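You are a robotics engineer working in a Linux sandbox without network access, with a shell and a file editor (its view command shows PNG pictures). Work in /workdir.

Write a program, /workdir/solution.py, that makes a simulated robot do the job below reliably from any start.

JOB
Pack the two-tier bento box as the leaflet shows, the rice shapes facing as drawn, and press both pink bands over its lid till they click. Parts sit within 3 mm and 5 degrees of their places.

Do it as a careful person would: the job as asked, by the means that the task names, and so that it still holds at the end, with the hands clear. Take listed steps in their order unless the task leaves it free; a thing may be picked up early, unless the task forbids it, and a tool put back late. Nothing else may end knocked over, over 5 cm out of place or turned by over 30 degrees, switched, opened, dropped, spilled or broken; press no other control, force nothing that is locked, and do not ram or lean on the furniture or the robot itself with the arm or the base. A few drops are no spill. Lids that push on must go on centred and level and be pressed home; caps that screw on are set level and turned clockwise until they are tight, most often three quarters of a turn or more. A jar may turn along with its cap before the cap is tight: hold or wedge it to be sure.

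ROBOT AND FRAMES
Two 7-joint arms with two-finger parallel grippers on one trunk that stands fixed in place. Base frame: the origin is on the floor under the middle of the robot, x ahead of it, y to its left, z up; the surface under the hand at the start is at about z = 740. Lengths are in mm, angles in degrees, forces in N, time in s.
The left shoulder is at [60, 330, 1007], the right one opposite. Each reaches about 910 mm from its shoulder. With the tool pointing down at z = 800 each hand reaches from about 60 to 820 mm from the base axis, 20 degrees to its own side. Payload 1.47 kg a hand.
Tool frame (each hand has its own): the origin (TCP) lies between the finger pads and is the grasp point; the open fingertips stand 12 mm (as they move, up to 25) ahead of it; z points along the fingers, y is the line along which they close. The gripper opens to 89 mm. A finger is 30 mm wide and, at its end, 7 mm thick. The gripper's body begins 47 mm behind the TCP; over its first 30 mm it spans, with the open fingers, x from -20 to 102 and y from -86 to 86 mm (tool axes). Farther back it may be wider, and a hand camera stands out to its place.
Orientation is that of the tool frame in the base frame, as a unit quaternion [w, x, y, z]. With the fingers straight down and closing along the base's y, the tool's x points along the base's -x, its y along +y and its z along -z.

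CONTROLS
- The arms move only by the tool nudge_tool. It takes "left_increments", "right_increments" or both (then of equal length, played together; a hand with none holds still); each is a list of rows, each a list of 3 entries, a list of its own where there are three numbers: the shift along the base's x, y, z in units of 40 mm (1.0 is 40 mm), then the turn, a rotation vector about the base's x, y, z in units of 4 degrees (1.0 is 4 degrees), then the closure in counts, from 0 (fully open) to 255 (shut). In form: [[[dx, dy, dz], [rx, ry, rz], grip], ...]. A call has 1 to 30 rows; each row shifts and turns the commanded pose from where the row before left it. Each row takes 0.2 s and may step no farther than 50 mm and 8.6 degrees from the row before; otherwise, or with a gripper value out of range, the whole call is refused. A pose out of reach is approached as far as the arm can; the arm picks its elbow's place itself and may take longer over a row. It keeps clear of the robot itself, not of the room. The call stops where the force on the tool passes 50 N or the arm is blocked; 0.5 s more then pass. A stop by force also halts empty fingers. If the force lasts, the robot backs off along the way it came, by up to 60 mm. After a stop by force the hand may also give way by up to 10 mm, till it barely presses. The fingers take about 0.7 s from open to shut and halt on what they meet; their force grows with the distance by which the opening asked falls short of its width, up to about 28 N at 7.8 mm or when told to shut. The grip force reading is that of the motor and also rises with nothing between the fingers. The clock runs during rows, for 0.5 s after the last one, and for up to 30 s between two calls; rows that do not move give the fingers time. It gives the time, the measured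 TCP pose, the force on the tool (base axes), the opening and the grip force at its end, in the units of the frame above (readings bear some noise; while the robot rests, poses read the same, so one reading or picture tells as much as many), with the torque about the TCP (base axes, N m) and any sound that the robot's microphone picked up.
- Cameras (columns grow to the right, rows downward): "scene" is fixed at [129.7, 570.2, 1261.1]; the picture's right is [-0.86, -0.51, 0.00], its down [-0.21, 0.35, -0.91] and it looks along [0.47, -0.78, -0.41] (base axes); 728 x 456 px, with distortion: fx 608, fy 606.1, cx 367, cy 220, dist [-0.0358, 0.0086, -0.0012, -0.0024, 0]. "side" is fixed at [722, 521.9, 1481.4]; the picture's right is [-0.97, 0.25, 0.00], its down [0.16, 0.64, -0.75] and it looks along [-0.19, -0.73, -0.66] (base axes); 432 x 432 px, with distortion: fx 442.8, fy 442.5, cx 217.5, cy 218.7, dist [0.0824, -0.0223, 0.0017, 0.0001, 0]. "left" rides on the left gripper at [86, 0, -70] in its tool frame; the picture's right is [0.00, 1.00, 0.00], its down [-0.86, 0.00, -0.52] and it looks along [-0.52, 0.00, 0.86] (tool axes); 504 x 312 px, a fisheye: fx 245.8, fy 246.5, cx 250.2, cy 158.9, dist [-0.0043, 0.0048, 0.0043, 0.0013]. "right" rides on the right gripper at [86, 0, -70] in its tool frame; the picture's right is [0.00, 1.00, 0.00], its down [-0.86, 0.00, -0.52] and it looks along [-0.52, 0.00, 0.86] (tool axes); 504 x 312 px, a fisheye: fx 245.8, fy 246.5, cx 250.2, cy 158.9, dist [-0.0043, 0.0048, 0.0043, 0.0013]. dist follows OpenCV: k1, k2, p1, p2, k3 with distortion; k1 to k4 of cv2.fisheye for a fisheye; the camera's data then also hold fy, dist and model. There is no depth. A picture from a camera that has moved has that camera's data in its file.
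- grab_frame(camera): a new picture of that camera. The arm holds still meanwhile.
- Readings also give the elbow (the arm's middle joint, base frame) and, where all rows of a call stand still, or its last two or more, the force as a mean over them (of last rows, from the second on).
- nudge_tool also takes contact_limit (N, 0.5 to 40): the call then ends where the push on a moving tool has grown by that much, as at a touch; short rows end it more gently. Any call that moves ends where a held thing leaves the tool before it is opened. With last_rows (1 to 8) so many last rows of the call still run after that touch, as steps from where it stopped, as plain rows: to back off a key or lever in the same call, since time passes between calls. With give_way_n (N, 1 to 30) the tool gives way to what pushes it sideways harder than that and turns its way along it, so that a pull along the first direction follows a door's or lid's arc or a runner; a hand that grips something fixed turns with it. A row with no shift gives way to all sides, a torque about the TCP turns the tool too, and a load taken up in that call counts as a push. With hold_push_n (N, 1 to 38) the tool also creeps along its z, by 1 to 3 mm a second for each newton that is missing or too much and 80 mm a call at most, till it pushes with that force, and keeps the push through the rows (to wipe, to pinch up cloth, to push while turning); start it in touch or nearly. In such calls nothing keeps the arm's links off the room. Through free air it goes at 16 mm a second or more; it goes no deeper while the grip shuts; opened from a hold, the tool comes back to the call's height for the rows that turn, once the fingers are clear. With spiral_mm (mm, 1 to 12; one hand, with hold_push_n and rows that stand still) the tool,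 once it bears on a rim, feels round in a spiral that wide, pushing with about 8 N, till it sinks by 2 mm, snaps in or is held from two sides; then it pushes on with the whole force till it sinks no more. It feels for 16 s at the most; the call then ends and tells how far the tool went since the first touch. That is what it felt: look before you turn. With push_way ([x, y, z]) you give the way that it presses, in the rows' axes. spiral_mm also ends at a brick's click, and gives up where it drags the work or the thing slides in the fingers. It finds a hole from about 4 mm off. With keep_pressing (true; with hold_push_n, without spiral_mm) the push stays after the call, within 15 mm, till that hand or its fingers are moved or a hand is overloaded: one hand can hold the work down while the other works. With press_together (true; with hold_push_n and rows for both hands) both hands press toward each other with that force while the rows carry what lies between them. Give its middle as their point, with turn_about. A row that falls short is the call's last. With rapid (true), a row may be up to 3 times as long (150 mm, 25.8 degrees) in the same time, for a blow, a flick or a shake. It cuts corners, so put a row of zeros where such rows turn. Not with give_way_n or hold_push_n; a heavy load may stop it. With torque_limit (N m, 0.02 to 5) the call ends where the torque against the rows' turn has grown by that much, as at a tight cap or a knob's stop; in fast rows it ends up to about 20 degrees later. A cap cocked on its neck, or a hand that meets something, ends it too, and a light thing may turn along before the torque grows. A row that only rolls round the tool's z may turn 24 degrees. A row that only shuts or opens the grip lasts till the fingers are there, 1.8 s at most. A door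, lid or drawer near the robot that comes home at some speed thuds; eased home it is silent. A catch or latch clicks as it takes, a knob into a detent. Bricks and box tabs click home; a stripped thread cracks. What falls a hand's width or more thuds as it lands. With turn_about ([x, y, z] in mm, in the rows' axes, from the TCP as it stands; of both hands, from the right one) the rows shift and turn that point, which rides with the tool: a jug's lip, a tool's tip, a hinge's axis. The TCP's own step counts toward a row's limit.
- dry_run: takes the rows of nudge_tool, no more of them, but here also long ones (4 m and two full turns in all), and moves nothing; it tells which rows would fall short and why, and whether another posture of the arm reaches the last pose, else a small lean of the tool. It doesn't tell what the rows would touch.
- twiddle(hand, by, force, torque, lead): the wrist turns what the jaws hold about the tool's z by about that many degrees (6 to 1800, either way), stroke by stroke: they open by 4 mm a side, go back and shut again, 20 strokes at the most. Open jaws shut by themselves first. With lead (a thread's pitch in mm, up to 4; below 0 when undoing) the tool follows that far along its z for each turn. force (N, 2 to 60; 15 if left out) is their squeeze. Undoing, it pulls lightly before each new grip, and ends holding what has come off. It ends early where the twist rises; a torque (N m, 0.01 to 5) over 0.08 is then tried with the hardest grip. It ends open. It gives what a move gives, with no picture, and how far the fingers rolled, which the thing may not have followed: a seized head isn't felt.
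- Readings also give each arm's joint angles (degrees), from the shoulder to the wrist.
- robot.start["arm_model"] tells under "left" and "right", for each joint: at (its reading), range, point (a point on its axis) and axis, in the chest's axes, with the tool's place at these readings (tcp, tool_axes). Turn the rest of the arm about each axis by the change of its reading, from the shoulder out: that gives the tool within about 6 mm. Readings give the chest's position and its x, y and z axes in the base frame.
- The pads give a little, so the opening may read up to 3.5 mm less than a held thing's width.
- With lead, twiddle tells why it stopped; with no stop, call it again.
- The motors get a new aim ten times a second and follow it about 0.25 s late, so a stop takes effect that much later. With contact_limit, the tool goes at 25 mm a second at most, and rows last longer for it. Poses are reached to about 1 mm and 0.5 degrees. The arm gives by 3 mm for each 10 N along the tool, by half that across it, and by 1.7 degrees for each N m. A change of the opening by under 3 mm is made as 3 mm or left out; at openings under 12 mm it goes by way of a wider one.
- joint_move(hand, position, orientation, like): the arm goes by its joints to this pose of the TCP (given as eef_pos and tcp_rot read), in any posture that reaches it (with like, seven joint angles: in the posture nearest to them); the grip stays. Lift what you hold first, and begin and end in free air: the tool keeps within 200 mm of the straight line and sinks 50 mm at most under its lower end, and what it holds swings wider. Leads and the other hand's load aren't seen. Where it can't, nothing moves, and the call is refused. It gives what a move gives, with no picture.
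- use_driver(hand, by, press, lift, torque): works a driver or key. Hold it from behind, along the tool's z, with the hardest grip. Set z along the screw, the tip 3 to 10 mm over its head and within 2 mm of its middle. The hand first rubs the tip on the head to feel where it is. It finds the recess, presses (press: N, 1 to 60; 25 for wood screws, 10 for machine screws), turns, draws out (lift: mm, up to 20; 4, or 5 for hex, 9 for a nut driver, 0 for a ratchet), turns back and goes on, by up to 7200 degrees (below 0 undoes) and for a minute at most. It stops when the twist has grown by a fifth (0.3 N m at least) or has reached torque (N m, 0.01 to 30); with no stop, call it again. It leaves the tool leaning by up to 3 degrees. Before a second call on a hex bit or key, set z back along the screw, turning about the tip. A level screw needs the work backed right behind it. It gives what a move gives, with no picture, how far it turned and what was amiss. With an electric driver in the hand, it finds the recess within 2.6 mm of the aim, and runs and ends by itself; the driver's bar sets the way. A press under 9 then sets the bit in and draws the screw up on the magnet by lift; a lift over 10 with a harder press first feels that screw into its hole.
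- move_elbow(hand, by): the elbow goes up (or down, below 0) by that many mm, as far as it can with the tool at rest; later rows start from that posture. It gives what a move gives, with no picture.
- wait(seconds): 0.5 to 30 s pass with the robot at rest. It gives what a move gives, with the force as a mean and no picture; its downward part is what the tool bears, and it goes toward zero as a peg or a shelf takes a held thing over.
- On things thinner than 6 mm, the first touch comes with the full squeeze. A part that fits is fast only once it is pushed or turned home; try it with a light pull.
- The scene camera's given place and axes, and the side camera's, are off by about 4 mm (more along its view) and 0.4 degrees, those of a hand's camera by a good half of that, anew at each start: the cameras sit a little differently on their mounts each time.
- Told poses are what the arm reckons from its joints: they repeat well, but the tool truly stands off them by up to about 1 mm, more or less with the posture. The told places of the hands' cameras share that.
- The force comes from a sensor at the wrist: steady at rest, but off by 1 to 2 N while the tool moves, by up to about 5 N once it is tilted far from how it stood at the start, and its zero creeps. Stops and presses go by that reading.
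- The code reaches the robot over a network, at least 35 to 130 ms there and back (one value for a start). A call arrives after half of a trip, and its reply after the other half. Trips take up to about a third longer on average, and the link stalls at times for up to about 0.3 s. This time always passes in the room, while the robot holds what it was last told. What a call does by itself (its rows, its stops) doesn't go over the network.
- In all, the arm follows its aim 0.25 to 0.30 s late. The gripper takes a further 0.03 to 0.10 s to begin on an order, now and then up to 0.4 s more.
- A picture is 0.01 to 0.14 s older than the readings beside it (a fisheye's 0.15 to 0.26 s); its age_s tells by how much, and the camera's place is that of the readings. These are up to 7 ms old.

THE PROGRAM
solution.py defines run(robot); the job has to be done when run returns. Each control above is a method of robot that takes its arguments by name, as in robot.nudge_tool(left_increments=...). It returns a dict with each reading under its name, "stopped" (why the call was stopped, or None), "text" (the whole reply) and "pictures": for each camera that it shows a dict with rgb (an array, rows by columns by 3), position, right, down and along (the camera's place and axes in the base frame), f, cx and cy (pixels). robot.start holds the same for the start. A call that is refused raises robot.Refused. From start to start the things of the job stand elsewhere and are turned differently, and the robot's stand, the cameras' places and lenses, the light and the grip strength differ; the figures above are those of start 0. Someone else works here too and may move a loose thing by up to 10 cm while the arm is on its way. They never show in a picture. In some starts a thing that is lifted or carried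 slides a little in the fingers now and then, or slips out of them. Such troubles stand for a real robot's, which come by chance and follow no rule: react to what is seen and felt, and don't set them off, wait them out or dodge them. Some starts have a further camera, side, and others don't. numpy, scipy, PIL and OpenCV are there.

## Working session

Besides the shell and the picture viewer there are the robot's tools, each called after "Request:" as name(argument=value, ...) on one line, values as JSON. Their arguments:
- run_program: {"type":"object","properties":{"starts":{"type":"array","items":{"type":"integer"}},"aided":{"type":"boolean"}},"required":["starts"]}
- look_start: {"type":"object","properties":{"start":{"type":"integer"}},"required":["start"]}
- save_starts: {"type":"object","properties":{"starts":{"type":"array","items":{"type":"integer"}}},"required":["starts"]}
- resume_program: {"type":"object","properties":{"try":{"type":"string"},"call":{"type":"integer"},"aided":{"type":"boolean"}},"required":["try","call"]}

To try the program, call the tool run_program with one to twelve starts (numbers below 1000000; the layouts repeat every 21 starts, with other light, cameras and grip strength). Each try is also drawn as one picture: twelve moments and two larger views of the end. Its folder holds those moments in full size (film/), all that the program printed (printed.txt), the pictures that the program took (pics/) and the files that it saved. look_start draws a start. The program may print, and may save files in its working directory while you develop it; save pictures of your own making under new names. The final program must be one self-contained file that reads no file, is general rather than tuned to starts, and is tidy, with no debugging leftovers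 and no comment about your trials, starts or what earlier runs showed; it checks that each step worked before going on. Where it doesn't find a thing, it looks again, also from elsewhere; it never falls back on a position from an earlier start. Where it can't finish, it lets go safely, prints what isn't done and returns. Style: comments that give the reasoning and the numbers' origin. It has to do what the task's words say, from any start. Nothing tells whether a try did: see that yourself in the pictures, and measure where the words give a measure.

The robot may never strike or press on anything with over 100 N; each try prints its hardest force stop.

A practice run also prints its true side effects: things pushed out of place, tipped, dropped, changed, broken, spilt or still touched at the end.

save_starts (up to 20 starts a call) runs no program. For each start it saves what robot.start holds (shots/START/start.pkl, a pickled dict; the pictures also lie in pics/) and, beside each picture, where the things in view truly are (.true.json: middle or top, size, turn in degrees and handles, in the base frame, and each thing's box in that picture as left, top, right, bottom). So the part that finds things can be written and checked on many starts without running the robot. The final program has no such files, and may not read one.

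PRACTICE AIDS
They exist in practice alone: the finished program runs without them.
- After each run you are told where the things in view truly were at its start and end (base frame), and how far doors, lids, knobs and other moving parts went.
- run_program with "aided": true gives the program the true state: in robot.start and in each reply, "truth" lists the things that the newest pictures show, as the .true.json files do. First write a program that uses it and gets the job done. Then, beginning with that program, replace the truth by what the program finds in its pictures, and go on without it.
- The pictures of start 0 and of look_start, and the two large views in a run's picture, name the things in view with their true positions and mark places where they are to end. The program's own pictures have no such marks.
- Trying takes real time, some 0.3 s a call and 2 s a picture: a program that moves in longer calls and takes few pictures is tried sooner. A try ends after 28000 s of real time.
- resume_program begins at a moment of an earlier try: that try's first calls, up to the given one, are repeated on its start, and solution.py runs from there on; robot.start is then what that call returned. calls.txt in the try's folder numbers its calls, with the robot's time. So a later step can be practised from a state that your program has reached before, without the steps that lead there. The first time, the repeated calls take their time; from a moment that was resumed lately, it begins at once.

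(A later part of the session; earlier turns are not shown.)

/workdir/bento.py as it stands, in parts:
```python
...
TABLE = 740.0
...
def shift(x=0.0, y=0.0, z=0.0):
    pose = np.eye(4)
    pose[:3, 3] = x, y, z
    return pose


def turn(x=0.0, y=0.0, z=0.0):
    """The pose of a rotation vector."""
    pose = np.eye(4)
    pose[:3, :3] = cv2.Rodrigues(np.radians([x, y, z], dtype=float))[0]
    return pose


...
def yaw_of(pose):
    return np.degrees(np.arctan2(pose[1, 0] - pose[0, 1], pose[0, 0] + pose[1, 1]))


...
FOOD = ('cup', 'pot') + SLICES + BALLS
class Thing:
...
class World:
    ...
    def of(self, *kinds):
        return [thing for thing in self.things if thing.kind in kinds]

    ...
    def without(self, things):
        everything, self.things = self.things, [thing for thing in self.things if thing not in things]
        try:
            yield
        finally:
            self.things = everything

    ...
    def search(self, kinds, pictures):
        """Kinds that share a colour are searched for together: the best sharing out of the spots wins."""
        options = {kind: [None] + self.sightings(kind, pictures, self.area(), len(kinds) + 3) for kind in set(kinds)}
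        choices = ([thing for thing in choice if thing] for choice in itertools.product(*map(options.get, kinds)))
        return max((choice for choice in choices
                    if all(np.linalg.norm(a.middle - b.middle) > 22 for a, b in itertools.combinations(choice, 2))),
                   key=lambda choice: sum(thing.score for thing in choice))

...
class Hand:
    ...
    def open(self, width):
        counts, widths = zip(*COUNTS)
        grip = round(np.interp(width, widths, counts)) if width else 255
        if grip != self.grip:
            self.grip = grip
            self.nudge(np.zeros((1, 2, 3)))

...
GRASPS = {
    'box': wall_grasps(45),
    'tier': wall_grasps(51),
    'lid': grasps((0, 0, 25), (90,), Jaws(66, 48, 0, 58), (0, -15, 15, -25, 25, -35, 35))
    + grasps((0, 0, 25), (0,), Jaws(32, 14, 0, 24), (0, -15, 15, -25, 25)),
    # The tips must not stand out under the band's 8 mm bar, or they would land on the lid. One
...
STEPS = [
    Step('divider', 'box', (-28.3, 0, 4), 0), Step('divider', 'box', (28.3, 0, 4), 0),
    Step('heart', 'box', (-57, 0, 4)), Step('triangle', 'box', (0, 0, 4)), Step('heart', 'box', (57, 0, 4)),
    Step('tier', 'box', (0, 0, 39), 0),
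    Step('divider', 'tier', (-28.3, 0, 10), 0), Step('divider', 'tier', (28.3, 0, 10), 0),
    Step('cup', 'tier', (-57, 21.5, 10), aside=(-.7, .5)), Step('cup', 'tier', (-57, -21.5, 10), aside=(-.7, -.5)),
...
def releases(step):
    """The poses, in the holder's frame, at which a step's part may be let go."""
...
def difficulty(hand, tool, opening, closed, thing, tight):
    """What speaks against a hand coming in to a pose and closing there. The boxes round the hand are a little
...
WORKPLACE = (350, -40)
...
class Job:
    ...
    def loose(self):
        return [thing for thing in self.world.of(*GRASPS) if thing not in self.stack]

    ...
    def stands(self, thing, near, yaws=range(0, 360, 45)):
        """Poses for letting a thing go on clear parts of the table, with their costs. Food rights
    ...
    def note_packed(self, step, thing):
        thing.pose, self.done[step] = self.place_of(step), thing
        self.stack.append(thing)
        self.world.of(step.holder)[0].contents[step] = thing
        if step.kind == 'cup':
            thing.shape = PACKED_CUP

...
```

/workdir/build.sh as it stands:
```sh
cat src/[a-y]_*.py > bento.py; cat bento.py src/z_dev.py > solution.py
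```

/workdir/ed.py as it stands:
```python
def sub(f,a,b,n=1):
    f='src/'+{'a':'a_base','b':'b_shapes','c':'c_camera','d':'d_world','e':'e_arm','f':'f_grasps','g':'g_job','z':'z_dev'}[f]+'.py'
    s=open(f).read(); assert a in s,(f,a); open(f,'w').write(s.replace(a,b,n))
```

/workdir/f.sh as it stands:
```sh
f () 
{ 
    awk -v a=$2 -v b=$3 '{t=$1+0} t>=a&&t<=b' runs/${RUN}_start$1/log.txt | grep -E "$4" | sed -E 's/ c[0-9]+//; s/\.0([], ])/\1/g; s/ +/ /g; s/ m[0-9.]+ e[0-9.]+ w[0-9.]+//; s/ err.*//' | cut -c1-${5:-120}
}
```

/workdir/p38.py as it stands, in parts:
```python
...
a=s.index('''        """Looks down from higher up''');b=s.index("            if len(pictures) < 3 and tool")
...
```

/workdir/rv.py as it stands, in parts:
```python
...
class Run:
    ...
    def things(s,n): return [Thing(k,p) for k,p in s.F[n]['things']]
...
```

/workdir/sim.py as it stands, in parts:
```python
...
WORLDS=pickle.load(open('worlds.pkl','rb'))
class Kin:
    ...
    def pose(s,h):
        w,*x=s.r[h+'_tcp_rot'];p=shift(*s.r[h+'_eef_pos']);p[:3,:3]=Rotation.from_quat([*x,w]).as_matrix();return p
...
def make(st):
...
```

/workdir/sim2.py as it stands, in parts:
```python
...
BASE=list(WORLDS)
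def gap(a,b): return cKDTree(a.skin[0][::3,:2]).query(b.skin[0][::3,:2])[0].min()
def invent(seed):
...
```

Request:
run_program(starts=[111,112,113,114,115,116,117,118,119,120,128,131], aided=true)

```text
start 111: the program ran to its end; ended at 1611 s after 1084 calls; force stops 0; side effects: none; picture: runs/062_start111/film.png
truly, at the start (base frame, mm): bento box middle [667.0, -130.0, 763.0], turned -92.0 degrees; upper bento tier middle [771.0, 99.0, 766.0], turned -105.0 degrees; bento lid middle [800.0, -125.0, 760.0], turned -92.0 degrees; green divider middle [579.0, 146.0, 764.0], turned -60.0 degrees; green divider middle [599.0, 111.0, 764.0], turned -60.0 degrees; green divider middle [619.0, 77.0, 764.0], turned -60.0 degrees; green divider middle [640.0, 42.0, 764.0], turned -60.0 degrees; heart onigiri middle [732.0, -265.0, 762.0], turned 75.0 degrees; heart onigiri middle [501.0, -36.0, 753.0], turned -156.0 degrees; triangle onigiri middle [385.0, -340.0, 753.0], turned 18.0 degrees; orange food cup middle [455.0, -381.0, 750.0], turned -47.0 degrees; omelette roll middle [687.0, -415.0, 762.0], turned 96.0 degrees; orange food cup middle [621.0, -263.0, 759.0], turned -133.0 degrees; omelette roll middle [577.0, -389.0, 762.0], turned -60.0 degrees; cherry tomato middle [592.0, -468.0, 752.0], turned 47.0 degrees; meatball middle [884.0, -387.0, 752.0], turned -175.0 degrees
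truly, at the end (base frame, mm): bento box middle [339.0, -35.0, 762.0], turned -91.0 degrees; upper bento tier middle [339.0, -35.0, 804.0], turned -91.0 degrees; bento lid middle [339.0, -34.0, 843.0], turned -91.0 degrees; green divider middle [340.0, -63.0, 760.0], turned -91.0 degrees; green divider middle [340.0, -7.0, 760.0], turned -91.0 degrees; green divider middle [340.0, -6.0, 805.0], turned -91.0 degrees; green divider middle [339.0, -63.0, 805.0], turned -91.0 degrees; heart onigiri middle [338.0, -93.0, 757.0], turned -90.0 degrees; heart onigiri middle [340.0, 21.0, 757.0], turned -91.0 degrees; triangle onigiri middle [338.0, -32.0, 757.0], turned 30.0 degrees; orange food cup middle [319.0, 22.0, 799.0], turned -154.0 degrees; omelette roll middle [317.0, -34.0, 802.0], turned 123.0 degrees; orange food cup middle [362.0, 23.0, 799.0], turned 18.0 degrees; omelette roll middle [360.0, -35.0, 802.0], turned -46.0 degrees; cherry tomato middle [319.0, 24.0, 806.0], turned -163.0 degrees; meatball middle [361.0, 22.0, 805.0], turned -104.0 degrees
Packed, and both bands clicked. No part measures over 1.9 mm or 0.9 degrees off.
end 1611s calls 1084 pics 144 real 1571

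start 112: the program ran to its end; ended at 1413 s after 995 calls; force stops 0; side effects: none; picture: runs/062_start112/film.png
truly, at the start (base frame, mm): bento box middle [673.0, -122.0, 763.0], turned -90.0 degrees; upper bento tier middle [799.0, 117.0, 766.0], turned -92.0 degrees; bento lid middle [804.0, -128.0, 760.0], turned -89.0 degrees; green divider middle [539.0, 154.0, 764.0], turned -94.0 degrees; green divider middle [536.0, 114.0, 764.0], turned -94.0 degrees; green divider middle [533.0, 74.0, 764.0], turned -94.0 degrees; green divider middle [530.0, 34.0, 764.0], turned -94.0 degrees; heart onigiri middle [566.0, -246.0, 759.0], turned 12.0 degrees; heart onigiri middle [523.0, -448.0, 760.0], turned -132.0 degrees; triangle onigiri middle [458.0, -279.0, 753.0], turned -94.0 degrees; orange food cup middle [495.0, -150.0, 750.0], turned -86.0 degrees; omelette roll middle [569.0, -363.0, 762.0], turned 5.0 degrees; orange food cup middle [882.0, -394.0, 750.0], turned -158.0 degrees; omelette roll middle [710.0, -273.0, 762.0], turned 97.0 degrees; cherry tomato middle [669.0, -465.0, 752.0], turned 64.0 degrees; meatball middle [532.0, -313.0, 761.0], turned 160.0 degrees
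truly, at the end (base frame, mm): bento box middle [323.0, -36.0, 762.0], turned 90.0 degrees; upper bento tier middle [323.0, -36.0, 804.0], turned -90.0 degrees; bento lid middle [323.0, -36.0, 843.0], turned 90.0 degrees; green divider middle [324.0, -64.0, 805.0], turned -90.0 degrees; green divider middle [324.0, -8.0, 805.0], turned -90.0 degrees; green divider middle [323.0, -64.0, 760.0], turned -90.0 degrees; green divider middle [323.0, -7.0, 760.0], turned 90.0 degrees; heart onigiri middle [322.0, 22.0, 757.0], turned -90.0 degrees; heart onigiri middle [322.0, -92.0, 757.0], turned -90.0 degrees; triangle onigiri middle [321.0, -32.0, 757.0], turned 30.0 degrees; orange food cup middle [345.0, 22.0, 799.0], turned 4.0 degrees; omelette roll middle [345.0, -36.0, 802.0], turned 51.0 degrees; orange food cup middle [301.0, 21.0, 799.0], turned 23.0 degrees; omelette roll middle [301.0, -36.0, 802.0], turned 66.0 degrees; cherry tomato middle [301.0, 22.0, 805.0], turned 79.0 degrees; meatball middle [345.0, 20.0, 805.0], turned 143.0 degrees
Packed, and both bands clicked. No part measures over 1.2 mm or 0.6 degrees off.
end 1413s calls 995 pics 135 real 1409

start 113: the program ran to its end; ended at 2017 s after 1346 calls; force stops 0; side effects: none; picture: runs/062_start113/film.png
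truly, at the start (base frame, mm): bento box middle [670.0, -125.0, 763.0], turned -90.0 degrees; upper bento tier middle [459.0, 60.0, 766.0], turned -60.0 degrees; bento lid middle [794.0, -114.0, 760.0], turned -92.0 degrees; green divider middle [676.0, 124.0, 764.0], turned -109.0 degrees; green divider middle [663.0, 86.0, 764.0], turned -109.0 degrees; green divider middle [651.0, 48.0, 764.0], turned -109.0 degrees; green divider middle [638.0, 10.0, 764.0], turned -109.0 degrees; heart onigiri middle [804.0, -348.0, 762.0], turned 99.0 degrees; heart onigiri middle [575.0, -244.0, 758.0], turned 88.0 degrees; triangle onigiri middle [363.0, -193.0, 753.0], turned 114.0 degrees; orange food cup middle [446.0, -462.0, 750.0], turned -22.0 degrees; omelette roll middle [606.0, -414.0, 762.0], turned 0.0 degrees; orange food cup middle [650.0, -247.0, 755.0], turned 16.0 degrees; omelette roll middle [429.0, -274.0, 753.0], turned 28.0 degrees; cherry tomato middle [743.0, -468.0, 752.0], turned 58.0 degrees; meatball middle [671.0, -394.0, 761.0], turned -16.0 degrees
truly, at the end (base frame, mm): bento box middle [301.0, -35.0, 762.0], turned -91.0 degrees; upper bento tier middle [301.0, -35.0, 804.0], turned 89.0 degrees; bento lid middle [301.0, -35.0, 843.0], turned 89.0 degrees; green divider middle [301.0, -64.0, 805.0], turned -91.0 degrees; green divider middle [302.0, -6.0, 805.0], turned -91.0 degrees; green divider middle [300.0, -64.0, 760.0], turned -91.0 degrees; green divider middle [301.0, -7.0, 760.0], turned -91.0 degrees; heart onigiri middle [299.0, -92.0, 757.0], turned -91.0 degrees; heart onigiri middle [300.0, 23.0, 757.0], turned -92.0 degrees; triangle onigiri middle [299.0, -39.0, 757.0], turned 149.0 degrees; orange food cup middle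 [280.0, 23.0, 799.0], turned -113.0 degrees; omelette roll middle [279.0, -35.0, 802.0], turned 35.0 degrees; orange food cup middle [323.0, 22.0, 799.0], turned 81.0 degrees; omelette roll middle [322.0, -36.0, 802.0], turned 117.0 degrees; cherry tomato middle [281.0, 23.0, 805.0], turned 73.0 degrees; meatball middle [323.0, 21.0, 805.0], turned -17.0 degrees
Packed, and both bands clicked. No part measures over 1.7 mm or 1.3 degrees off.
end 2016s calls 1346 pics 203 real 2331

start 114: the program ran to its end; ended at 1861 s after 1234 calls; force stops 0; side effects: none; picture: runs/062_start114/film.png
truly, at the start (base frame, mm): bento box middle [670.0, -125.0, 763.0], turned -90.0 degrees; upper bento tier middle [512.0, 61.0, 766.0], turned 81.0 degrees; bento lid middle [800.0, -125.0, 760.0], turned -92.0 degrees; green divider middle [747.0, 167.0, 764.0], turned -95.0 degrees; green divider middle [743.0, 127.0, 764.0], turned -95.0 degrees; green divider middle [740.0, 87.0, 764.0], turned -95.0 degrees; green divider middle [736.0, 48.0, 764.0], turned -95.0 degrees; heart onigiri middle [523.0, -317.0, 762.0], turned 168.0 degrees; heart onigiri middle [690.0, -466.0, 753.0], turned 21.0 degrees; triangle onigiri middle [384.0, -293.0, 753.0], turned 124.0 degrees; orange food cup middle [394.0, -132.0, 750.0], turned 8.0 degrees; omelette roll middle [776.0, -325.0, 762.0], turned -1.0 degrees; orange food cup middle [772.0, -436.0, 759.0], turned 3.0 degrees; omelette roll middle [700.0, -391.0, 762.0], turned 53.0 degrees; cherry tomato middle [827.0, -270.0, 761.0], turned -150.0 degrees; meatball middle [462.0, -379.0, 752.0], turned -111.0 degrees
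truly, at the end (base frame, mm): bento box middle [297.0, 21.0, 762.0], turned 90.0 degrees; upper bento tier middle [297.0, 20.0, 804.0], turned 90.0 degrees; bento lid middle [296.0, 20.0, 843.0], turned 90.0 degrees; green divider middle [297.0, -9.0, 805.0], turned -90.0 degrees; green divider middle [297.0, 49.0, 805.0], turned -90.0 degrees; green divider middle [297.0, -8.0, 760.0], turned 90.0 degrees; green divider middle [298.0, 49.0, 760.0], turned 90.0 degrees; heart onigiri middle [297.0, 78.0, 757.0], turned -90.0 degrees; heart onigiri middle [296.0, -37.0, 757.0], turned -90.0 degrees; triangle onigiri middle [301.0, 21.0, 757.0], turned -89.0 degrees; orange food cup middle [319.0, 78.0, 799.0], turned 128.0 degrees; omelette roll middle [275.0, 20.0, 802.0], turned -153.0 degrees; orange food cup middle [275.0, 78.0, 799.0], turned -117.0 degrees; omelette roll middle [318.0, 20.0, 802.0], turned 81.0 degrees; cherry tomato middle [276.0, 77.0, 805.0], turned -120.0 degrees; meatball middle [317.0, 77.0, 805.0], turned -7.0 degrees
Packed, and both bands clicked. No part measures over 1.3 mm or 1.1 degrees off.
end 1861s calls 1234 pics 181 real 1806

start 115: the program ran to its end; ended at 1355 s after 978 calls; force stops 0; side effects: none; picture: runs/062_start115/film.png
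truly, at the start (base frame, mm): bento box middle [665.0, -146.0, 763.0], turned -89.0 degrees; upper bento tier middle [737.0, 129.0, 766.0], turned -76.0 degrees; bento lid middle [785.0, -108.0, 760.0], turned -90.0 degrees; green divider middle [568.0, 150.0, 764.0], turned -77.0 degrees; green divider middle [577.0, 111.0, 764.0], turned -77.0 degrees; green divider middle [586.0, 72.0, 764.0], turned -77.0 degrees; green divider middle [595.0, 33.0, 764.0], turned -77.0 degrees; heart onigiri middle [718.0, -281.0, 762.0], turned 41.0 degrees; heart onigiri middle [430.0, -265.0, 753.0], turned -177.0 degrees; triangle onigiri middle [629.0, -437.0, 762.0], turned 108.0 degrees; orange food cup middle [506.0, -212.0, 750.0], turned 114.0 degrees; omelette roll middle [386.0, -334.0, 753.0], turned 164.0 degrees; orange food cup middle [763.0, -429.0, 759.0], turned 80.0 degrees; omelette roll middle [820.0, -312.0, 762.0], turned -152.0 degrees; cherry tomato middle [398.0, -182.0, 752.0], turned 139.0 degrees; meatball middle [530.0, -418.0, 761.0], turned -127.0 degrees
truly, at the end (base frame, mm): bento box middle [339.0, -18.0, 762.0], turned -91.0 degrees; upper bento tier middle [339.0, -17.0, 804.0], turned -91.0 degrees; bento lid middle [339.0, -17.0, 843.0], turned 89.0 degrees; green divider middle [339.0, -46.0, 805.0], turned -91.0 degrees; green divider middle [340.0, 12.0, 805.0], turned -91.0 degrees; green divider middle [340.0, -46.0, 760.0], turned -91.0 degrees; green divider middle [340.0, 10.0, 760.0], turned -91.0 degrees; heart onigiri middle [339.0, -75.0, 757.0], turned -91.0 degrees; heart onigiri middle [340.0, 39.0, 757.0], turned -91.0 degrees; triangle onigiri middle [338.0, -21.0, 757.0], turned 149.0 degrees; orange food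 cup middle [362.0, 39.0, 799.0], turned -143.0 degrees; omelette roll middle [360.0, -18.0, 802.0], turned -136.0 degrees; orange food cup middle [318.0, 40.0, 799.0], turned -41.0 degrees; omelette roll middle [318.0, -17.0, 802.0], turned -134.0 degrees; cherry tomato middle [318.0, 41.0, 805.0], turned 136.0 degrees; meatball middle [362.0, 39.0, 805.0], turned -157.0 degrees
Packed, and both bands clicked. No part measures over 1.3 mm or 0.7 degrees off.
end 1355s calls 978 pics 136 real 1301

start 116: the program ran to its end; ended at 1806 s after 1297 calls; force stops 0; side effects: none; picture: runs/062_start116/film.png
truly, at the start (base frame, mm): bento box middle [670.0, -175.0, 763.0], turned -90.0 degrees; upper bento tier middle [676.0, 81.0, 766.0], turned -78.0 degrees; bento lid middle [800.0, -175.0, 760.0], turned -92.0 degrees; green divider middle [495.0, 47.0, 764.0], turned -99.0 degrees; green divider middle [489.0, 8.0, 764.0], turned -99.0 degrees; green divider middle [483.0, -32.0, 764.0], turned -99.0 degrees; green divider middle [477.0, -72.0, 764.0], turned -99.0 degrees; heart onigiri middle [476.0, -277.0, 753.0], turned 56.0 degrees; heart onigiri middle [544.0, -435.0, 762.0], turned 84.0 degrees; triangle onigiri middle [357.0, -317.0, 753.0], turned 28.0 degrees; orange food cup middle [652.0, -314.0, 759.0], turned 131.0 degrees; omelette roll middle [678.0, -522.0, 753.0], turned -64.0 degrees; orange food cup middle [566.0, -347.0, 759.0], turned -102.0 degrees; omelette roll middle [385.0, -468.0, 753.0], turned -33.0 degrees; cherry tomato middle [591.0, -537.0, 752.0], turned -105.0 degrees; meatball middle [553.0, -261.0, 752.0], turned -85.0 degrees
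truly, at the end (base frame, mm): bento box middle [322.0, -27.0, 762.0], turned -91.0 degrees; upper bento tier middle [322.0, -28.0, 804.0], turned -92.0 degrees; bento lid middle [322.0, -28.0, 843.0], turned 89.0 degrees; green divider middle [321.0, -56.0, 805.0], turned -92.0 degrees; green divider middle [323.0, 1.0, 805.0], turned -92.0 degrees; green divider middle [323.0, 1.0, 760.0], turned -91.0 degrees; green divider middle [321.0, -56.0, 760.0], turned -91.0 degrees; heart onigiri middle [322.0, 29.0, 757.0], turned -92.0 degrees; heart onigiri middle [320.0, -85.0, 757.0], turned -92.0 degrees; triangle onigiri middle [320.0, -31.0, 757.0], turned 148.0 degrees; orange food cup middle [303.0, 31.0, 799.0], turned -37.0 degrees; omelette roll middle [300.0, -26.0, 802.0], turned -141.0 degrees; orange food cup middle [346.0, 30.0, 799.0], turned 121.0 degrees; omelette roll middle [344.0, -28.0, 802.0], turned -64.0 degrees; cherry tomato middle [302.0, 31.0, 805.0], turned -118.0 degrees; meatball middle [346.0, 29.0, 805.0], turned -13.0 degrees
Packed, and both bands clicked. No part measures over 1.5 mm or 0.9 degrees off.
end 1806s calls 1297 pics 207 real 1707

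start 117: the program ran to its end; ended at 1905 s after 1317 calls; force stops 0; side effects: none; picture: runs/062_start117/film.png
truly, at the start (base frame, mm): bento box middle [464.0, 35.0, 762.0], turned -180.0 degrees; upper bento tier middle [789.0, 164.0, 766.0], turned 175.0 degrees; bento lid middle [801.0, -148.0, 760.0], turned -91.0 degrees; green divider middle [620.0, 145.0, 764.0], turned -90.0 degrees; green divider middle [620.0, 105.0, 764.0], turned -90.0 degrees; green divider middle [620.0, 65.0, 764.0], turned -90.0 degrees; green divider middle [620.0, 25.0, 764.0], turned -90.0 degrees; heart onigiri middle [561.0, -265.0, 762.0], turned -113.0 degrees; heart onigiri middle [707.0, -218.0, 753.0], turned 57.0 degrees; triangle onigiri middle [605.0, -377.0, 762.0], turned 109.0 degrees; orange food cup middle [641.0, -75.0, 750.0], turned 65.0 degrees; omelette roll middle [678.0, -147.0, 753.0], turned -118.0 degrees; orange food cup middle [652.0, -455.0, 755.0], turned -92.0 degrees; omelette roll middle [506.0, -441.0, 758.0], turned -163.0 degrees; cherry tomato middle [744.0, -416.0, 761.0], turned -71.0 degrees; meatball middle [459.0, -312.0, 752.0], turned 158.0 degrees
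truly, at the end (base frame, mm): bento box middle [343.0, -42.0, 762.0], turned 90.0 degrees; upper bento tier middle [343.0, -41.0, 804.0], turned 90.0 degrees; bento lid middle [343.0, -42.0, 843.0], turned 90.0 degrees; green divider middle [343.0, -70.0, 805.0], turned -90.0 degrees; green divider middle [343.0, -13.0, 805.0], turned -90.0 degrees; green divider middle [342.0, -70.0, 760.0], turned -91.0 degrees; green divider middle [343.0, -13.0, 760.0], turned -90.0 degrees; heart onigiri middle [342.0, 16.0, 757.0], turned -91.0 degrees; heart onigiri middle [341.0, -99.0, 757.0], turned -91.0 degrees; triangle onigiri middle [341.0, -44.0, 757.0], turned 149.0 degrees; orange food cup middle [365.0, 16.0, 799.0], turned -26.0 degrees; omelette roll middle [364.0, -42.0, 802.0], turned -167.0 degrees; orange food cup middle [322.0, 15.0, 799.0], turned -32.0 degrees; omelette roll middle [321.0, -41.0, 802.0], turned -41.0 degrees; cherry tomato middle [322.0, 15.0, 805.0], turned 45.0 degrees; fish cake middle [321.0, -98.0, 799.0], turned 117.0 degrees
Packed, and both bands clicked. No part measures over 1.1 mm or 0.7 degrees off.
end 1905s calls 1317 pics 186 real 2043

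start 118: the program ran to its end; ended at 1323 s after 952 calls; force stops 0; side effects: none; picture: runs/062_start118/film.png
truly, at the start (base frame, mm): bento box middle [670.0, -125.0, 763.0], turned -90.0 degrees; upper bento tier middle [740.0, 123.0, 766.0], turned -52.0 degrees; bento lid middle [800.0, -125.0, 760.0], turned -92.0 degrees; green divider middle [530.0, 161.0, 764.0], turned -61.0 degrees; green divider middle [549.0, 126.0, 764.0], turned -61.0 degrees; green divider middle [568.0, 91.0, 764.0], turned -61.0 degrees; green divider middle [587.0, 56.0, 764.0], turned -61.0 degrees; heart onigiri middle [439.0, -198.0, 753.0], turned -86.0 degrees; heart onigiri middle [559.0, -343.0, 762.0], turned -176.0 degrees; triangle onigiri middle [644.0, -409.0, 762.0], turned 35.0 degrees; orange food cup middle [458.0, -389.0, 750.0], turned -73.0 degrees; omelette roll middle [435.0, -327.0, 753.0], turned -177.0 degrees; orange food cup middle [762.0, -405.0, 759.0], turned -14.0 degrees; omelette roll middle [644.0, -286.0, 762.0], turned -107.0 degrees; cherry tomato middle [871.0, -389.0, 752.0], turned -22.0 degrees; meatball middle [801.0, -227.0, 753.0], turned -173.0 degrees
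truly, at the end (base frame, mm): bento box middle [337.0, -35.0, 762.0], turned -91.0 degrees; upper bento tier middle [337.0, -34.0, 804.0], turned -91.0 degrees; bento lid middle [337.0, -34.0, 843.0], turned -91.0 degrees; green divider middle [336.0, -63.0, 805.0], turned -91.0 degrees; green divider middle [338.0, -6.0, 805.0], turned -91.0 degrees; green divider middle [338.0, -6.0, 760.0], turned -91.0 degrees; green divider middle [336.0, -64.0, 760.0], turned -91.0 degrees; heart onigiri middle [338.0, 22.0, 757.0], turned -91.0 degrees; heart onigiri middle [336.0, -92.0, 757.0], turned -91.0 degrees; triangle onigiri middle [342.0, -34.0, 757.0], turned -91.0 degrees; orange food cup middle [360.0, 21.0, 799.0], turned 166.0 degrees; omelette roll middle [358.0, -36.0, 802.0], turned -164.0 degrees; orange food cup middle [318.0, 24.0, 799.0], turned -150.0 degrees; omelette roll middle [315.0, -34.0, 802.0], turned -152.0 degrees; cherry tomato middle [317.0, 23.0, 805.0], turned 127.0 degrees; meatball middle [361.0, 21.0, 806.0], turned 1.0 degrees
Packed, and both bands clicked. No part measures over 1.3 mm or 0.6 degrees off.
end 1323s calls 952 pics 130 real 1278

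start 119: the program ran to its end; ended at 1570 s after 1112 calls; force stops 0; side effects: none; picture: runs/062_start119/film.png
truly, at the start (base frame, mm): bento box middle [674.0, -228.0, 763.0], turned -90.0 degrees; upper bento tier middle [766.0, 6.0, 766.0], turned 100.0 degrees; bento lid middle [798.0, -209.0, 760.0], turned -89.0 degrees; green divider middle [556.0, 33.0, 764.0], turned -54.0 degrees; green divider middle [580.0, 0.0, 764.0], turned -54.0 degrees; green divider middle [604.0, -32.0, 764.0], turned -54.0 degrees; green divider middle [627.0, -64.0, 764.0], turned -54.0 degrees; heart onigiri middle [414.0, -328.0, 753.0], turned 126.0 degrees; heart onigiri middle [484.0, -492.0, 756.0], turned -128.0 degrees; triangle onigiri middle [534.0, -414.0, 762.0], turned 65.0 degrees; orange food cup middle [629.0, -389.0, 759.0], turned -90.0 degrees; omelette roll middle [655.0, -469.0, 762.0], turned 42.0 degrees; orange food cup middle [720.0, -352.0, 756.0], turned 125.0 degrees; omelette roll middle [718.0, -497.0, 762.0], turned 87.0 degrees; cherry tomato middle [836.0, -543.0, 752.0], turned -150.0 degrees; meatball middle [728.0, -570.0, 752.0], turned 50.0 degrees
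truly, at the end (base frame, mm): bento box middle [340.0, -32.0, 762.0], turned -90.0 degrees; upper bento tier middle [340.0, -32.0, 804.0], turned 90.0 degrees; bento lid middle [340.0, -31.0, 843.0], turned 90.0 degrees; green divider middle [340.0, -4.0, 760.0], turned -90.0 degrees; green divider middle [339.0, -60.0, 760.0], turned -90.0 degrees; green divider middle [340.0, -3.0, 805.0], turned -90.0 degrees; green divider middle [340.0, -59.0, 805.0], turned -90.0 degrees; heart onigiri middle [339.0, 25.0, 757.0], turned -91.0 degrees; heart onigiri middle [339.0, -89.0, 757.0], turned -91.0 degrees; triangle onigiri middle [337.0, -35.0, 757.0], turned 150.0 degrees; orange food cup middle [363.0, 26.0, 799.0], turned 136.0 degrees; omelette roll middle [362.0, -32.0, 802.0], turned 41.0 degrees; orange food cup middle [319.0, 26.0, 799.0], turned -101.0 degrees; omelette roll middle [318.0, -31.0, 802.0], turned 131.0 degrees; cherry tomato middle [319.0, 26.0, 805.0], turned 94.0 degrees; meatball middle [362.0, 26.0, 805.0], turned 16.0 degrees
Packed, and both bands clicked. No part measures over 1.8 mm or 0.8 degrees off.
end 1570s calls 1112 pics 154 real 1515

start 120: the program ran to its end; ended at 1775 s after 1215 calls; force stops 0; side effects: none; picture: runs/062_start120/film.png
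truly, at the start (base frame, mm): bento box middle [672.0, -156.0, 763.0], turned -94.0 degrees; upper bento tier middle [476.0, 41.0, 766.0], turned -61.0 degrees; bento lid middle [798.0, -147.0, 760.0], turned -91.0 degrees; green divider middle [649.0, 144.0, 764.0], turned -79.0 degrees; green divider middle [657.0, 105.0, 764.0], turned -79.0 degrees; green divider middle [664.0, 66.0, 764.0], turned -79.0 degrees; green divider middle [672.0, 27.0, 764.0], turned -79.0 degrees; heart onigiri middle [581.0, -299.0, 759.0], turned 9.0 degrees; heart onigiri middle [531.0, -504.0, 758.0], turned -3.0 degrees; triangle onigiri middle [437.0, -133.0, 753.0], turned 55.0 degrees; orange food cup middle [475.0, -300.0, 750.0], turned 74.0 degrees; omelette roll middle [399.0, -247.0, 753.0], turned -16.0 degrees; orange food cup middle [682.0, -321.0, 759.0], turned -26.0 degrees; omelette roll middle [722.0, -413.0, 762.0], turned 106.0 degrees; cherry tomato middle [639.0, -516.0, 752.0], turned -33.0 degrees; meatball middle [851.0, -491.0, 753.0], turned 61.0 degrees
truly, at the end (base frame, mm): bento box middle [302.0, -48.0, 762.0], turned -90.0 degrees; upper bento tier middle [303.0, -48.0, 804.0], turned -90.0 degrees; bento lid middle [302.0, -48.0, 843.0], turned 90.0 degrees; green divider middle [302.0, -76.0, 805.0], turned -90.0 degrees; green divider middle [302.0, -19.0, 805.0], turned -90.0 degrees; green divider middle [302.0, -77.0, 760.0], turned -90.0 degrees; green divider middle [302.0, -20.0, 760.0], turned -90.0 degrees; heart onigiri middle [302.0, 8.0, 757.0], turned -89.0 degrees; heart onigiri middle [301.0, -106.0, 757.0], turned -90.0 degrees; triangle onigiri middle [301.0, -53.0, 757.0], turned 150.0 degrees; orange food cup middle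 [324.0, 9.0, 799.0], turned -137.0 degrees; omelette roll middle [324.0, -48.0, 802.0], turned 120.0 degrees; orange food cup middle [281.0, 10.0, 799.0], turned 139.0 degrees; omelette roll middle [281.0, -47.0, 802.0], turned -177.0 degrees; cherry tomato middle [281.0, 10.0, 805.0], turned -35.0 degrees; meatball middle [324.0, 9.0, 806.0], turned 73.0 degrees
Packed, and both bands clicked. No part measures over 1.6 mm or 1.9 degrees off.
end 1775s calls 1215 pics 168 real 1658

start 128: the program ran to its end; ended at 1791 s after 1208 calls; force stops 0; side effects: none; picture: runs/062_start128/film.png
truly, at the start (base frame, mm): bento box middle [669.0, -218.0, 763.0], turned -88.0 degrees; upper bento tier middle [766.0, 22.0, 766.0], turned 104.0 degrees; bento lid middle [800.0, -225.0, 760.0], turned -92.0 degrees; green divider middle [621.0, 39.0, 764.0], turned -84.0 degrees; green divider middle [625.0, -1.0, 764.0], turned -84.0 degrees; green divider middle [629.0, -41.0, 764.0], turned -84.0 degrees; green divider middle [633.0, -80.0, 764.0], turned -84.0 degrees; heart onigiri middle [538.0, -438.0, 762.0], turned 136.0 degrees; heart onigiri middle [574.0, -527.0, 762.0], turned 35.0 degrees; triangle onigiri middle [826.0, -516.0, 762.0], turned 81.0 degrees; orange food cup middle [547.0, -114.0, 750.0], turned -12.0 degrees; omelette roll middle [610.0, -421.0, 762.0], turned -57.0 degrees; orange food cup middle [654.0, -524.0, 759.0], turned -17.0 degrees; omelette roll middle [691.0, -422.0, 762.0], turned -5.0 degrees; cherry tomato middle [405.0, -381.0, 752.0], turned 85.0 degrees; meatball middle [837.0, -342.0, 753.0], turned -27.0 degrees
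truly, at the end (base frame, mm): bento box middle [342.0, -34.0, 762.0], turned -91.0 degrees; upper bento tier middle [342.0, -34.0, 804.0], turned 88.0 degrees; bento lid middle [342.0, -34.0, 843.0], turned 88.0 degrees; green divider middle [343.0, -5.0, 805.0], turned -92.0 degrees; green divider middle [342.0, -5.0, 760.0], turned 89.0 degrees; green divider middle [341.0, -63.0, 760.0], turned 89.0 degrees; green divider middle [341.0, -62.0, 805.0], turned -91.0 degrees; heart onigiri middle [342.0, 23.0, 757.0], turned -91.0 degrees; heart onigiri middle [340.0, -93.0, 757.0], turned -91.0 degrees; triangle onigiri middle [340.0, -30.0, 757.0], turned 28.0 degrees; orange food cup middle [365.0, 23.0, 799.0], turned 163.0 degrees; omelette roll middle [363.0, -34.0, 802.0], turned -43.0 degrees; orange food cup middle [323.0, 24.0, 799.0], turned -121.0 degrees; omelette roll middle [320.0, -33.0, 802.0], turned 10.0 degrees; cherry tomato middle [321.0, 25.0, 805.0], turned 114.0 degrees; meatball middle [366.0, 22.0, 806.0], turned 71.0 degrees
Packed, and both bands clicked. No part measures over 2.1 mm or 0.7 degrees off.
end 1791s calls 1208 pics 169 real 1743

start 131: the program ran to its end; ended at 1838 s after 1284 calls; force stops 0; side effects: none; picture: runs/062_start131/film.png
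truly, at the start (base frame, mm): bento box middle [675.0, -132.0, 763.0], turned -90.0 degrees; upper bento tier middle [717.0, 110.0, 766.0], turned -86.0 degrees; bento lid middle [804.0, -152.0, 760.0], turned -91.0 degrees; green divider middle [544.0, 124.0, 764.0], turned -83.0 degrees; green divider middle [549.0, 84.0, 764.0], turned -83.0 degrees; green divider middle [553.0, 44.0, 764.0], turned -83.0 degrees; green divider middle [558.0, 4.0, 764.0], turned -83.0 degrees; heart onigiri middle [756.0, -293.0, 762.0], turned 137.0 degrees; heart onigiri middle [852.0, -403.0, 758.0], turned 10.0 degrees; triangle onigiri middle [546.0, -319.0, 762.0], turned -131.0 degrees; orange food cup middle [412.0, -428.0, 750.0], turned -124.0 degrees; omelette roll middle [557.0, -436.0, 762.0], turned -178.0 degrees; orange food cup middle [716.0, -434.0, 759.0], turned -144.0 degrees; omelette roll middle [631.0, -448.0, 759.0], turned -172.0 degrees; cherry tomato middle [793.0, -409.0, 761.0], turned -48.0 degrees; meatball middle [368.0, -280.0, 752.0], turned -90.0 degrees
truly, at the end (base frame, mm): bento box middle [320.0, -58.0, 762.0], turned -90.0 degrees; upper bento tier middle [320.0, -58.0, 804.0], turned -90.0 degrees; bento lid middle [320.0, -58.0, 843.0], turned 90.0 degrees; green divider middle [319.0, -87.0, 805.0], turned -90.0 degrees; green divider middle [320.0, -29.0, 805.0], turned -90.0 degrees; green divider middle [320.0, -86.0, 760.0], turned -90.0 degrees; green divider middle [320.0, -29.0, 760.0], turned -90.0 degrees; heart onigiri middle [320.0, 0.0, 757.0], turned -90.0 degrees; heart onigiri middle [320.0, -115.0, 757.0], turned -90.0 degrees; triangle onigiri middle [324.0, -57.0, 757.0], turned -90.0 degrees; orange food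 cup middle [342.0, -1.0, 799.0], turned 125.0 degrees; omelette roll middle [341.0, -58.0, 802.0], turned 158.0 degrees; orange food cup middle [298.0, 0.0, 799.0], turned 96.0 degrees; omelette roll middle [298.0, -58.0, 802.0], turned 0.0 degrees; cherry tomato middle [299.0, -1.0, 805.0], turned -124.0 degrees; meatball middle [342.0, -1.0, 805.0], turned 0.0 degrees
Packed, and both bands clicked. No part measures over 1.8 mm or 0.9 degrees off.
end 1838s calls 1284 pics 184 real 1813
```

```bash
cd /workdir && sed -i "s/^    out=\[f\"{g\[0\]\[0\]}/    ev=[e for e in ev if not re.search('did not get there|stopped on its way|FEEL tier True',e[1])]\n&/" sm.py; python sm.py 062 420; wc -l s1.txt s2.txt; grep -hE "FAIL|\[[a-z]+ |Error|ROOM" s1.txt s2.txt | sed -E 's/ \*[A-Z]+[0-9]+\/[0-9]+//g' | cut -c1-260
```

```text
## 111 1610s worst 1.7 tomato BAD [] own: fish1.8 pot0.6 band0.1 band1.9
   666:FEEL divider True; 1389:lid has slipped out; 1485:FEEL lid True
## 112 1407s worst 1.4 onigiri BAD [] own: fish1. pot0.8 band1.2 band0.5
   
## 113 2010s worst 2.2 onigiri BAD [] own: fish1.7 pot1.5 band0.4 band0.8
   278:heart has slipped out; 351:REVERSED heart True [0.4690000116825104, 0.4699999988079071, 0.37299999594688416, 0.6449999809265137, 0.5189999938011169, 0.7509999871253967]; 454:REVERSED heart False []; 556:REVERSED heart False [0.6620000004768372, 0.6209999918937683, 0.6159999966621399, 0.5630000233650208, 0.515999972820282, 0.8569999933242798]; 797:tier has slipped out; 920:divider has slipped out; 1008:FEEL divide
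## 114 1855s worst 1.5 meatball BAD [] own: fish0.9 pot0.9 band1. band0.8
   595:FEEL divider True; 1364:DRAG pot; 1570:band has slipped out
## 115 1348s worst 1.5 divider BAD [] own: fish0.6 pot1.2 band0.5 band1.1
   854:roll has slipped out; 888:REVERSED roll False [4.660999774932861]
## 116 1800s worst 2.2 cup BAD [] own: fish1.1 pot0.8 band0.7 band0.4
   847:tomato has slipped out; 1574:DRAG pot
## 117 1899s worst 2.0 onigiri BAD [] own: fish0.9 pot1. band0.6 band0.6
   169:divider has slipped out; 190:FEEL divider True; 331:triangle has slipped out; 367:REVERSED triangle False [2.434999942779541]; 889:tomato has slipped out; 1182:fish cake has slipped out; 1217:REVERSED fish cake True [0.8820000290870667]; 1217:DRAG fish cake; 1291:REVERSED fish cake False [3.49399995803833]; 1343:pot has slipped out; 1744:band has slipped out
## 118 1317s worst 2.2 meatball BAD [] own: fish1.1 pot0.9 band0.4 band0.9
   
## 119 1569s worst 1.8 cup BAD [] own: fish0.6 pot0.5 band0.3 band1.8
   566:divider has slipped out; 659:FEEL divider True; 1009:jaws missed tomato
## 120 1774s worst 1.8 onigiri BAD [] own: fish0.5 pot1.3 band0. band1.6
   958:meatball has slipped out; 1266:jaws missed roll
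## 128 1786s worst 2.2 onigiri BAD [] own: fish1.3 pot0.9 band0.8 band1.2
   707:cup does not go inx2; 989:jaws missed meatball
## 131 1832s worst 1.2 divider BAD [] own: fish0.9 pot1.8 band0.9 band0.5
   166:divider has slipped out; 478:FEEL divider True; 1301:roll has slipped out; 1336:REVERSED roll False [3.947000026702881]
  26 s1.txt
  24 s2.txt
  50 total
24 0 1155s real36 box [340. -38.] ROOM []
83 0 2528s real133 box [ 300. -158.] ROOM [no hand can take the pot:['persist', 'pack']] [no hand can take the pot:['persist', 'pack']] [no hand can take the pot:['persist', 'pack']] [no hand can take the pot:['persist', 'pack']] [no hand can take the pot:['pe
```

```bash
cd /workdir && export OMP_NUM_THREADS=1 && grep "^83" s2.txt | sed -E 's/\[no hand[^]]*\]\]/N/g' | cut -c1-400; cat > t44.py <<'E'
from sim2 import *
import cv2
T,wall,left=invent(int(sys.argv[1]));X=[Thing(k,p) for k,p in T];a=[t for t in X if t.kind==sys.argv[2]][0]
print(wall,X[0].pose[:2,3],a.pose[:3,3],[(b.kind,round(gap(a,b)),b.pose[:2,3]) for b in X if b is not a and gap(a,b)<70])
print([(round(p[0,3]-T2[0][1][0,3]),round(p[1,3]-T2[0][1][1,3])) for T2,w,_ in BASE for k,p in T2 if k in FOOD and p[0,3]>T2[0][1][0,3]-50])
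E
python t44.py 83 pot; RUN=062; . ./f.sh; f 119 990 1010 "take|hover|weak|grip|SETB|\.\." 140; f 120 1250 1267 "take|hover|weak|grip|SETB|\.\." 140;  f 128 965 990 "take|hover|weak|grip|SETB|\.\." 140
```

```text
83 0 2528s real133 box [ 300. -158.] *BOXR0/0 ROOM *DIVIL15/15 *MEATR24/24 *POTR0/0 N *POTR0/0 N *POTR0/0 N *POTR0/0 N *POTR0/0 N *POTR0/0 N *POTR0/0 N *POTR0/0 N *POTR0/0 N *POTR0/0 N *POTR0/0 N *POTR0/0 N *POTR0/0 N *POTR0/0 N FAIL []
-598.0 [ 864. -445.] [ 386. -311.  740.] [('band', 69, array([ 522., -291.])), ('heart', 44, array([ 401., -393.]))]
[(-46, -43), (41, -45), (-22, -95), (-41, 84), (-30, -81), (-24, 95), (39, -102), (-45, 50), (-26, -109), (20, -48), (14, -72), (-13, -60), (-40, 48), (-40, 25), (-31, -59), (-33, -78), (6, -34), (-28, -98), (-17, -88), (-38, -129), (23, -44), (63, -41), (-18, -91), (-38, -67)]
995s p98 hover 380.2,-236.9,739.9 y-179.7 t0 | true [380, -237, 752] y31 t63
1001s p98 weak 21 21.2 0.0
1004s p98 weak 20.3 20.4 0.1
1007s p98 weak 19.6 20.4 0.5
1009s p98 SETBACK the jaws missed the tomato
1253s p119 hover 722,-413.7,748.9 y0 t0 | true [722, -413, 762] y106 t0
1255s p119 weak 33 33.3 0.0
1258s p119 weak 32.3 31.8 0.0
1262s p119 weak 31.599999999999998 31.1 0.1
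1265s p119 weak 30.9 30 0.0
1266s p119 SETBACK the jaws missed the roll
967s p90 take right 381.8,-257,781.5 y135.1 t0 [38. 24.4 21.6 24.8]
974s p91 hover 382,-257.5,739.7 y45.1 t0 | true [382, -257, 753] y18 t76
984s p91 weak 21.6 22.3 0.9
988s p91 weak 20.900000000000002 21.6 0.3
989s p91 SETBACK the jaws missed the meatball
```

```bash
cd /workdir && export OMP_NUM_THREADS=1 && cat > t45.py <<'E'
from sim import *
R,j=make(3);W=j.world
def feas(x,y,yaw):
    W.things=W.things[:1];box=Thing('box',shift(x,y,TABLE)@turn(z=yaw));W.things.append(box);j.stack=[box];j.done={};bad=''
    for s in STEPS:
        h,=W.of(s.holder);t=Thing(s.kind,np.eye(4));best=np.inf
        for g in GRASPS[s.kind]:
            if g.packs:
                for hand in j.hands:
                    for r in releases(s):
                        if best==np.inf: best=difficulty(hand,h.pose@r@g.pose,max(g.jaws.grip,g.jaws.loose),g.jaws.width,t,0)
        if best==np.inf: bad+=s.kind[0]
        W.things.append(t);j.note_packed(s,t)
    return bad or '.'
for yaw in map(int,sys.argv[1:]):
    print(yaw,*[f'{y:5d}' for y in range(-240,181,30)])
    for x in range(260,521,40): print(x,*[f'{feas(x,y,yaw):>5}' for y in range(-240,181,30)],flush=True)
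E
timeout 550 python t45.py -90; python - <<'E'
import glob,re,numpy as np
for d in sorted(glob.glob('runs/0[4-6]*_start*/log.txt')):
    p=None
    for l in open(d):
        m=re.search(r' stack .*true \[(.*?)\]',l)
        if m:
            c=np.array(eval(m[1]))[:2]
            if p is not None and np.linalg.norm(c-p)>15: print(d[5:-8],l.split()[0],p,c)
            p=c
E
```

```text
-90  -240  -210  -180  -150  -120   -90   -60   -30     0    30    60    90   120   150   180
260 htrpb  hrpb    rp     p     p     p     .     .     .     .     .     .     .    cc dhccmtb
300     p     p     p     p     .     .     .     .     .     .     .     .     .    cc dhccmtb
340     p     p     .     .     .     .     .     .     .     .     .     .     .    cc dhccmtb
380     .     .     .     .     .     .     .     .     .     .     .     .     .    cc dhccmtb
420     .     .     .     .     .     .     .     .     .     .     .     .     .    cc dhccmtb
460     .     .     .     .     .     .     .     .     .     .     .     .     .    cc dhccmtb
500     .     .     .     .     .     .     .     .     .     .     .     .     .    cc dhccmtb
```

```bash
cd /workdir && export OMP_NUM_THREADS=1 && cat > p43.py <<'E'
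from ed import sub
sub('g','''    def bring_box(self):
''','''    def suits(self, pose):
        """Whether each part could be put into the box at a pose, with the bands still standing by."""
        holders = {'box': pose @ turn(z=180 * (yaw_of(pose) > 0))}
        with self.world.without([thing for thing in self.loose() if thing.kind != 'band']):
            for step in STEPS:
                holders[step.kind] = holders[step.holder] @ shift(*step.place)
                ways = itertools.product(self.hands, releases(step), GRASPS[step.kind])
                if not any(difficulty(hand, holders[step.holder] @ release @ grasp.pose, *grasp.jaws[2:], None, 0) < 12
                           for hand, release, grasp in ways if grasp.packs):
                    return False
        return True

    def bring_box(self):
''')
sub('g','''            stands = self.stands(box, WORKPLACE, (-90, 90))
''','''            stands = [(pose, cost if self.suits(pose) else cost + 30)
                      for pose, cost in self.stands(box, WORKPLACE, (-90, 90))]
''')
E
python p43.py; sh build.sh; cat > t46.py <<'E'
from sim2 import *
def go(name,st):
    R,j=make(st);box,=j.world.of('box');t0=time.time()
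    S=[(p[:2,3],round(float(c),1),j.suits(p)) for p,c in j.stands(box,WORKPLACE,(-90,))]
    if not S[0][2] or name==83: print(name,round(j.world.left),S,f'{time.time()-t0:.1f}s',flush=True)
for s in range(21): go(f'L{s}',s)
for s in range(0,120): WORLDS[0]=invent(s);go(s,0)
E
timeout 570 python t46.py
```

```text
83 144 [(array([ 300., -158.]), 5.3, False), (array([300., -58.]), 6.8, True), (array([300.,  42.]), 7.3, True)] 0.4s
```

```bash
cd /workdir; ls start0/pics; python - <<'E'
import json
d=json.load(open('shots/0/pics/000_scene.true.json')) if __import__('os').path.exists('shots/0/pics/000_scene.true.json') else None
print(type(d), (d if isinstance(d,list) else list(d.items()))[:2] if d else None)
E
```

```text
000_left.json
000_left.png
000_right.json
000_right.png
000_scene.json
000_scene.png
000_side.json
000_side.png
<class 'dict'> [('time_s', 0.0), ('things', [{'name': 'bento box', 'centre': [670.0, -225.0, 763.0], 'size': [174.0, 108.0, 45.0], 'yaw': -90.0, 'tilt': 0, 'foot_top_z': [740.0, 785.0], 'box': [285, 224, 382, 298]}, {'name': 'upper bento tier', 'centre': [762.0, 23.0, 766.0], 'size': [174.0, 96.0, 51.0], 'yaw': 99.0, 'tilt': 0, 'foot_top_z': [740.0, 791.0], 'box': [131, 262, 251, 356]}, {'name': 'bento lid', 'centre': [794.0, -211.0, 760.0], 'size': [174.0, 96.0, 39.0], 'yaw': -90.0, 'tilt': 0, 'foot_top_z': [740.0, 779.0], 'box': [226, 228, 319, 280]}, {'name': 'green divider', 'centre': [504.0, 0.0, 764.0], 'size': [4.0, 87.0, 33.0], 'yaw': -82.0, 'tilt': 0, 'foot_top_z': [748.0, 781.0], 'box': [316, 335, 376, 371]}, {'name': 'green divider', 'centre': [509.0, -39.0, 764.0], 'size': [4.0, 87.0, 33.0], 'yaw': -82.0, 'tilt': 0, 'foot_top_z': [748.0, 781.0], 'box': [329, 320, 387, 354]}, {'name': 'green divider', 'centre': [515.0, -79.0, 764.0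], 'size': [4.0, 87.0, 33.0], 'yaw': -82.0, 'tilt': 0, 'foot_top_z': [748.0, 781.0], 'box': [341, 306, 397, 339]}, {'name': 'green divider', 'centre': [520.0, -119.0, 764.0], 'size': [4.0, 87.0, 33.0], 'yaw': -82.0, 'tilt': 0, 'foot_top_z': [748.0, 781.0], 'box': [352, 293, 406, 324]}, {'name': 'heart onigiri', 'centre': [647.0, -405.0, 762.0], 'size': [45.0, 41.0, 26.0], 'yaw': 13.0, 'tilt': 0, 'foot_top_z': [749.0, 776.0], 'box': [383, 216, 406, 235]}, {'name': 'heart onigiri', 'centre': [379.0, -505.0, 753.0], 'size': [45.0, 41.0, 26.0], 'yaw': -75.0, 'tilt': 0, 'foot_top_z': [740.0, 767.0], 'box': [532, 229, 555, 251]}, {'name': 'triangle onigiri', 'centre': [527.0, -314.0, 753.0], 'size': [45.0, 41.0, 26.0], 'yaw': -70.0, 'tilt': 0, 'foot_top_z': [740.0, 766.0], 'box': [418, 251, 443, 275]}, {'name': 'orange food cup', 'centre': [371.0, -341.0, 750.0], 'size': [39.0, 39.0, 20.0], 'yaw': 97.0, 'tilt': 0, 'foot_top_z': [740.0, 760.0], 'box': [509, 268, 532, 289]}, {'name': 'omelette roll', 'centre': [649.0, -483.0, 762.0], 'size': [36.0, 36.0, 26.0], 'yaw': -76.0, 'tilt': 0, 'foot_top_z': [749.0, 775.0], 'box': [404, 203, 421, 221]}, {'name': 'orange food cup', 'centre': [752.0, -361.0, 759.0], 'size': [39.0, 39.0, 20.0], 'yaw': -114.0, 'tilt': 0, 'foot_top_z': [749.0, 769.0], 'box': [329, 215, 349, 229]}, {'name': 'omelette roll', 'centre': [536.0, -462.0, 762.0], 'size': [36.0, 36.0, 26.0], 'yaw': -120.0, 'tilt': 0, 'foot_top_z': [749.0, 775.0], 'box': [449, 217, 468, 236]}, {'name': 'cherry tomato', 'centre': [447.0, -453.0, 752.0], 'size': [27.0, 27.0, 24.0], 'yaw': -81.0, 'tilt': 0, 'foot_top_z': [740.0, 764.0], 'box': [493, 236, 506, 250]}, {'name': 'meatball', 'centre': [743.0, -566.0, 752.0], 'size': [27.0, 27.0, 25.0], 'yaw': -60.0, 'tilt': 0, 'foot_top_z': [740.0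, 765.0], 'box': [386, 189, 398, 201]}])]
```

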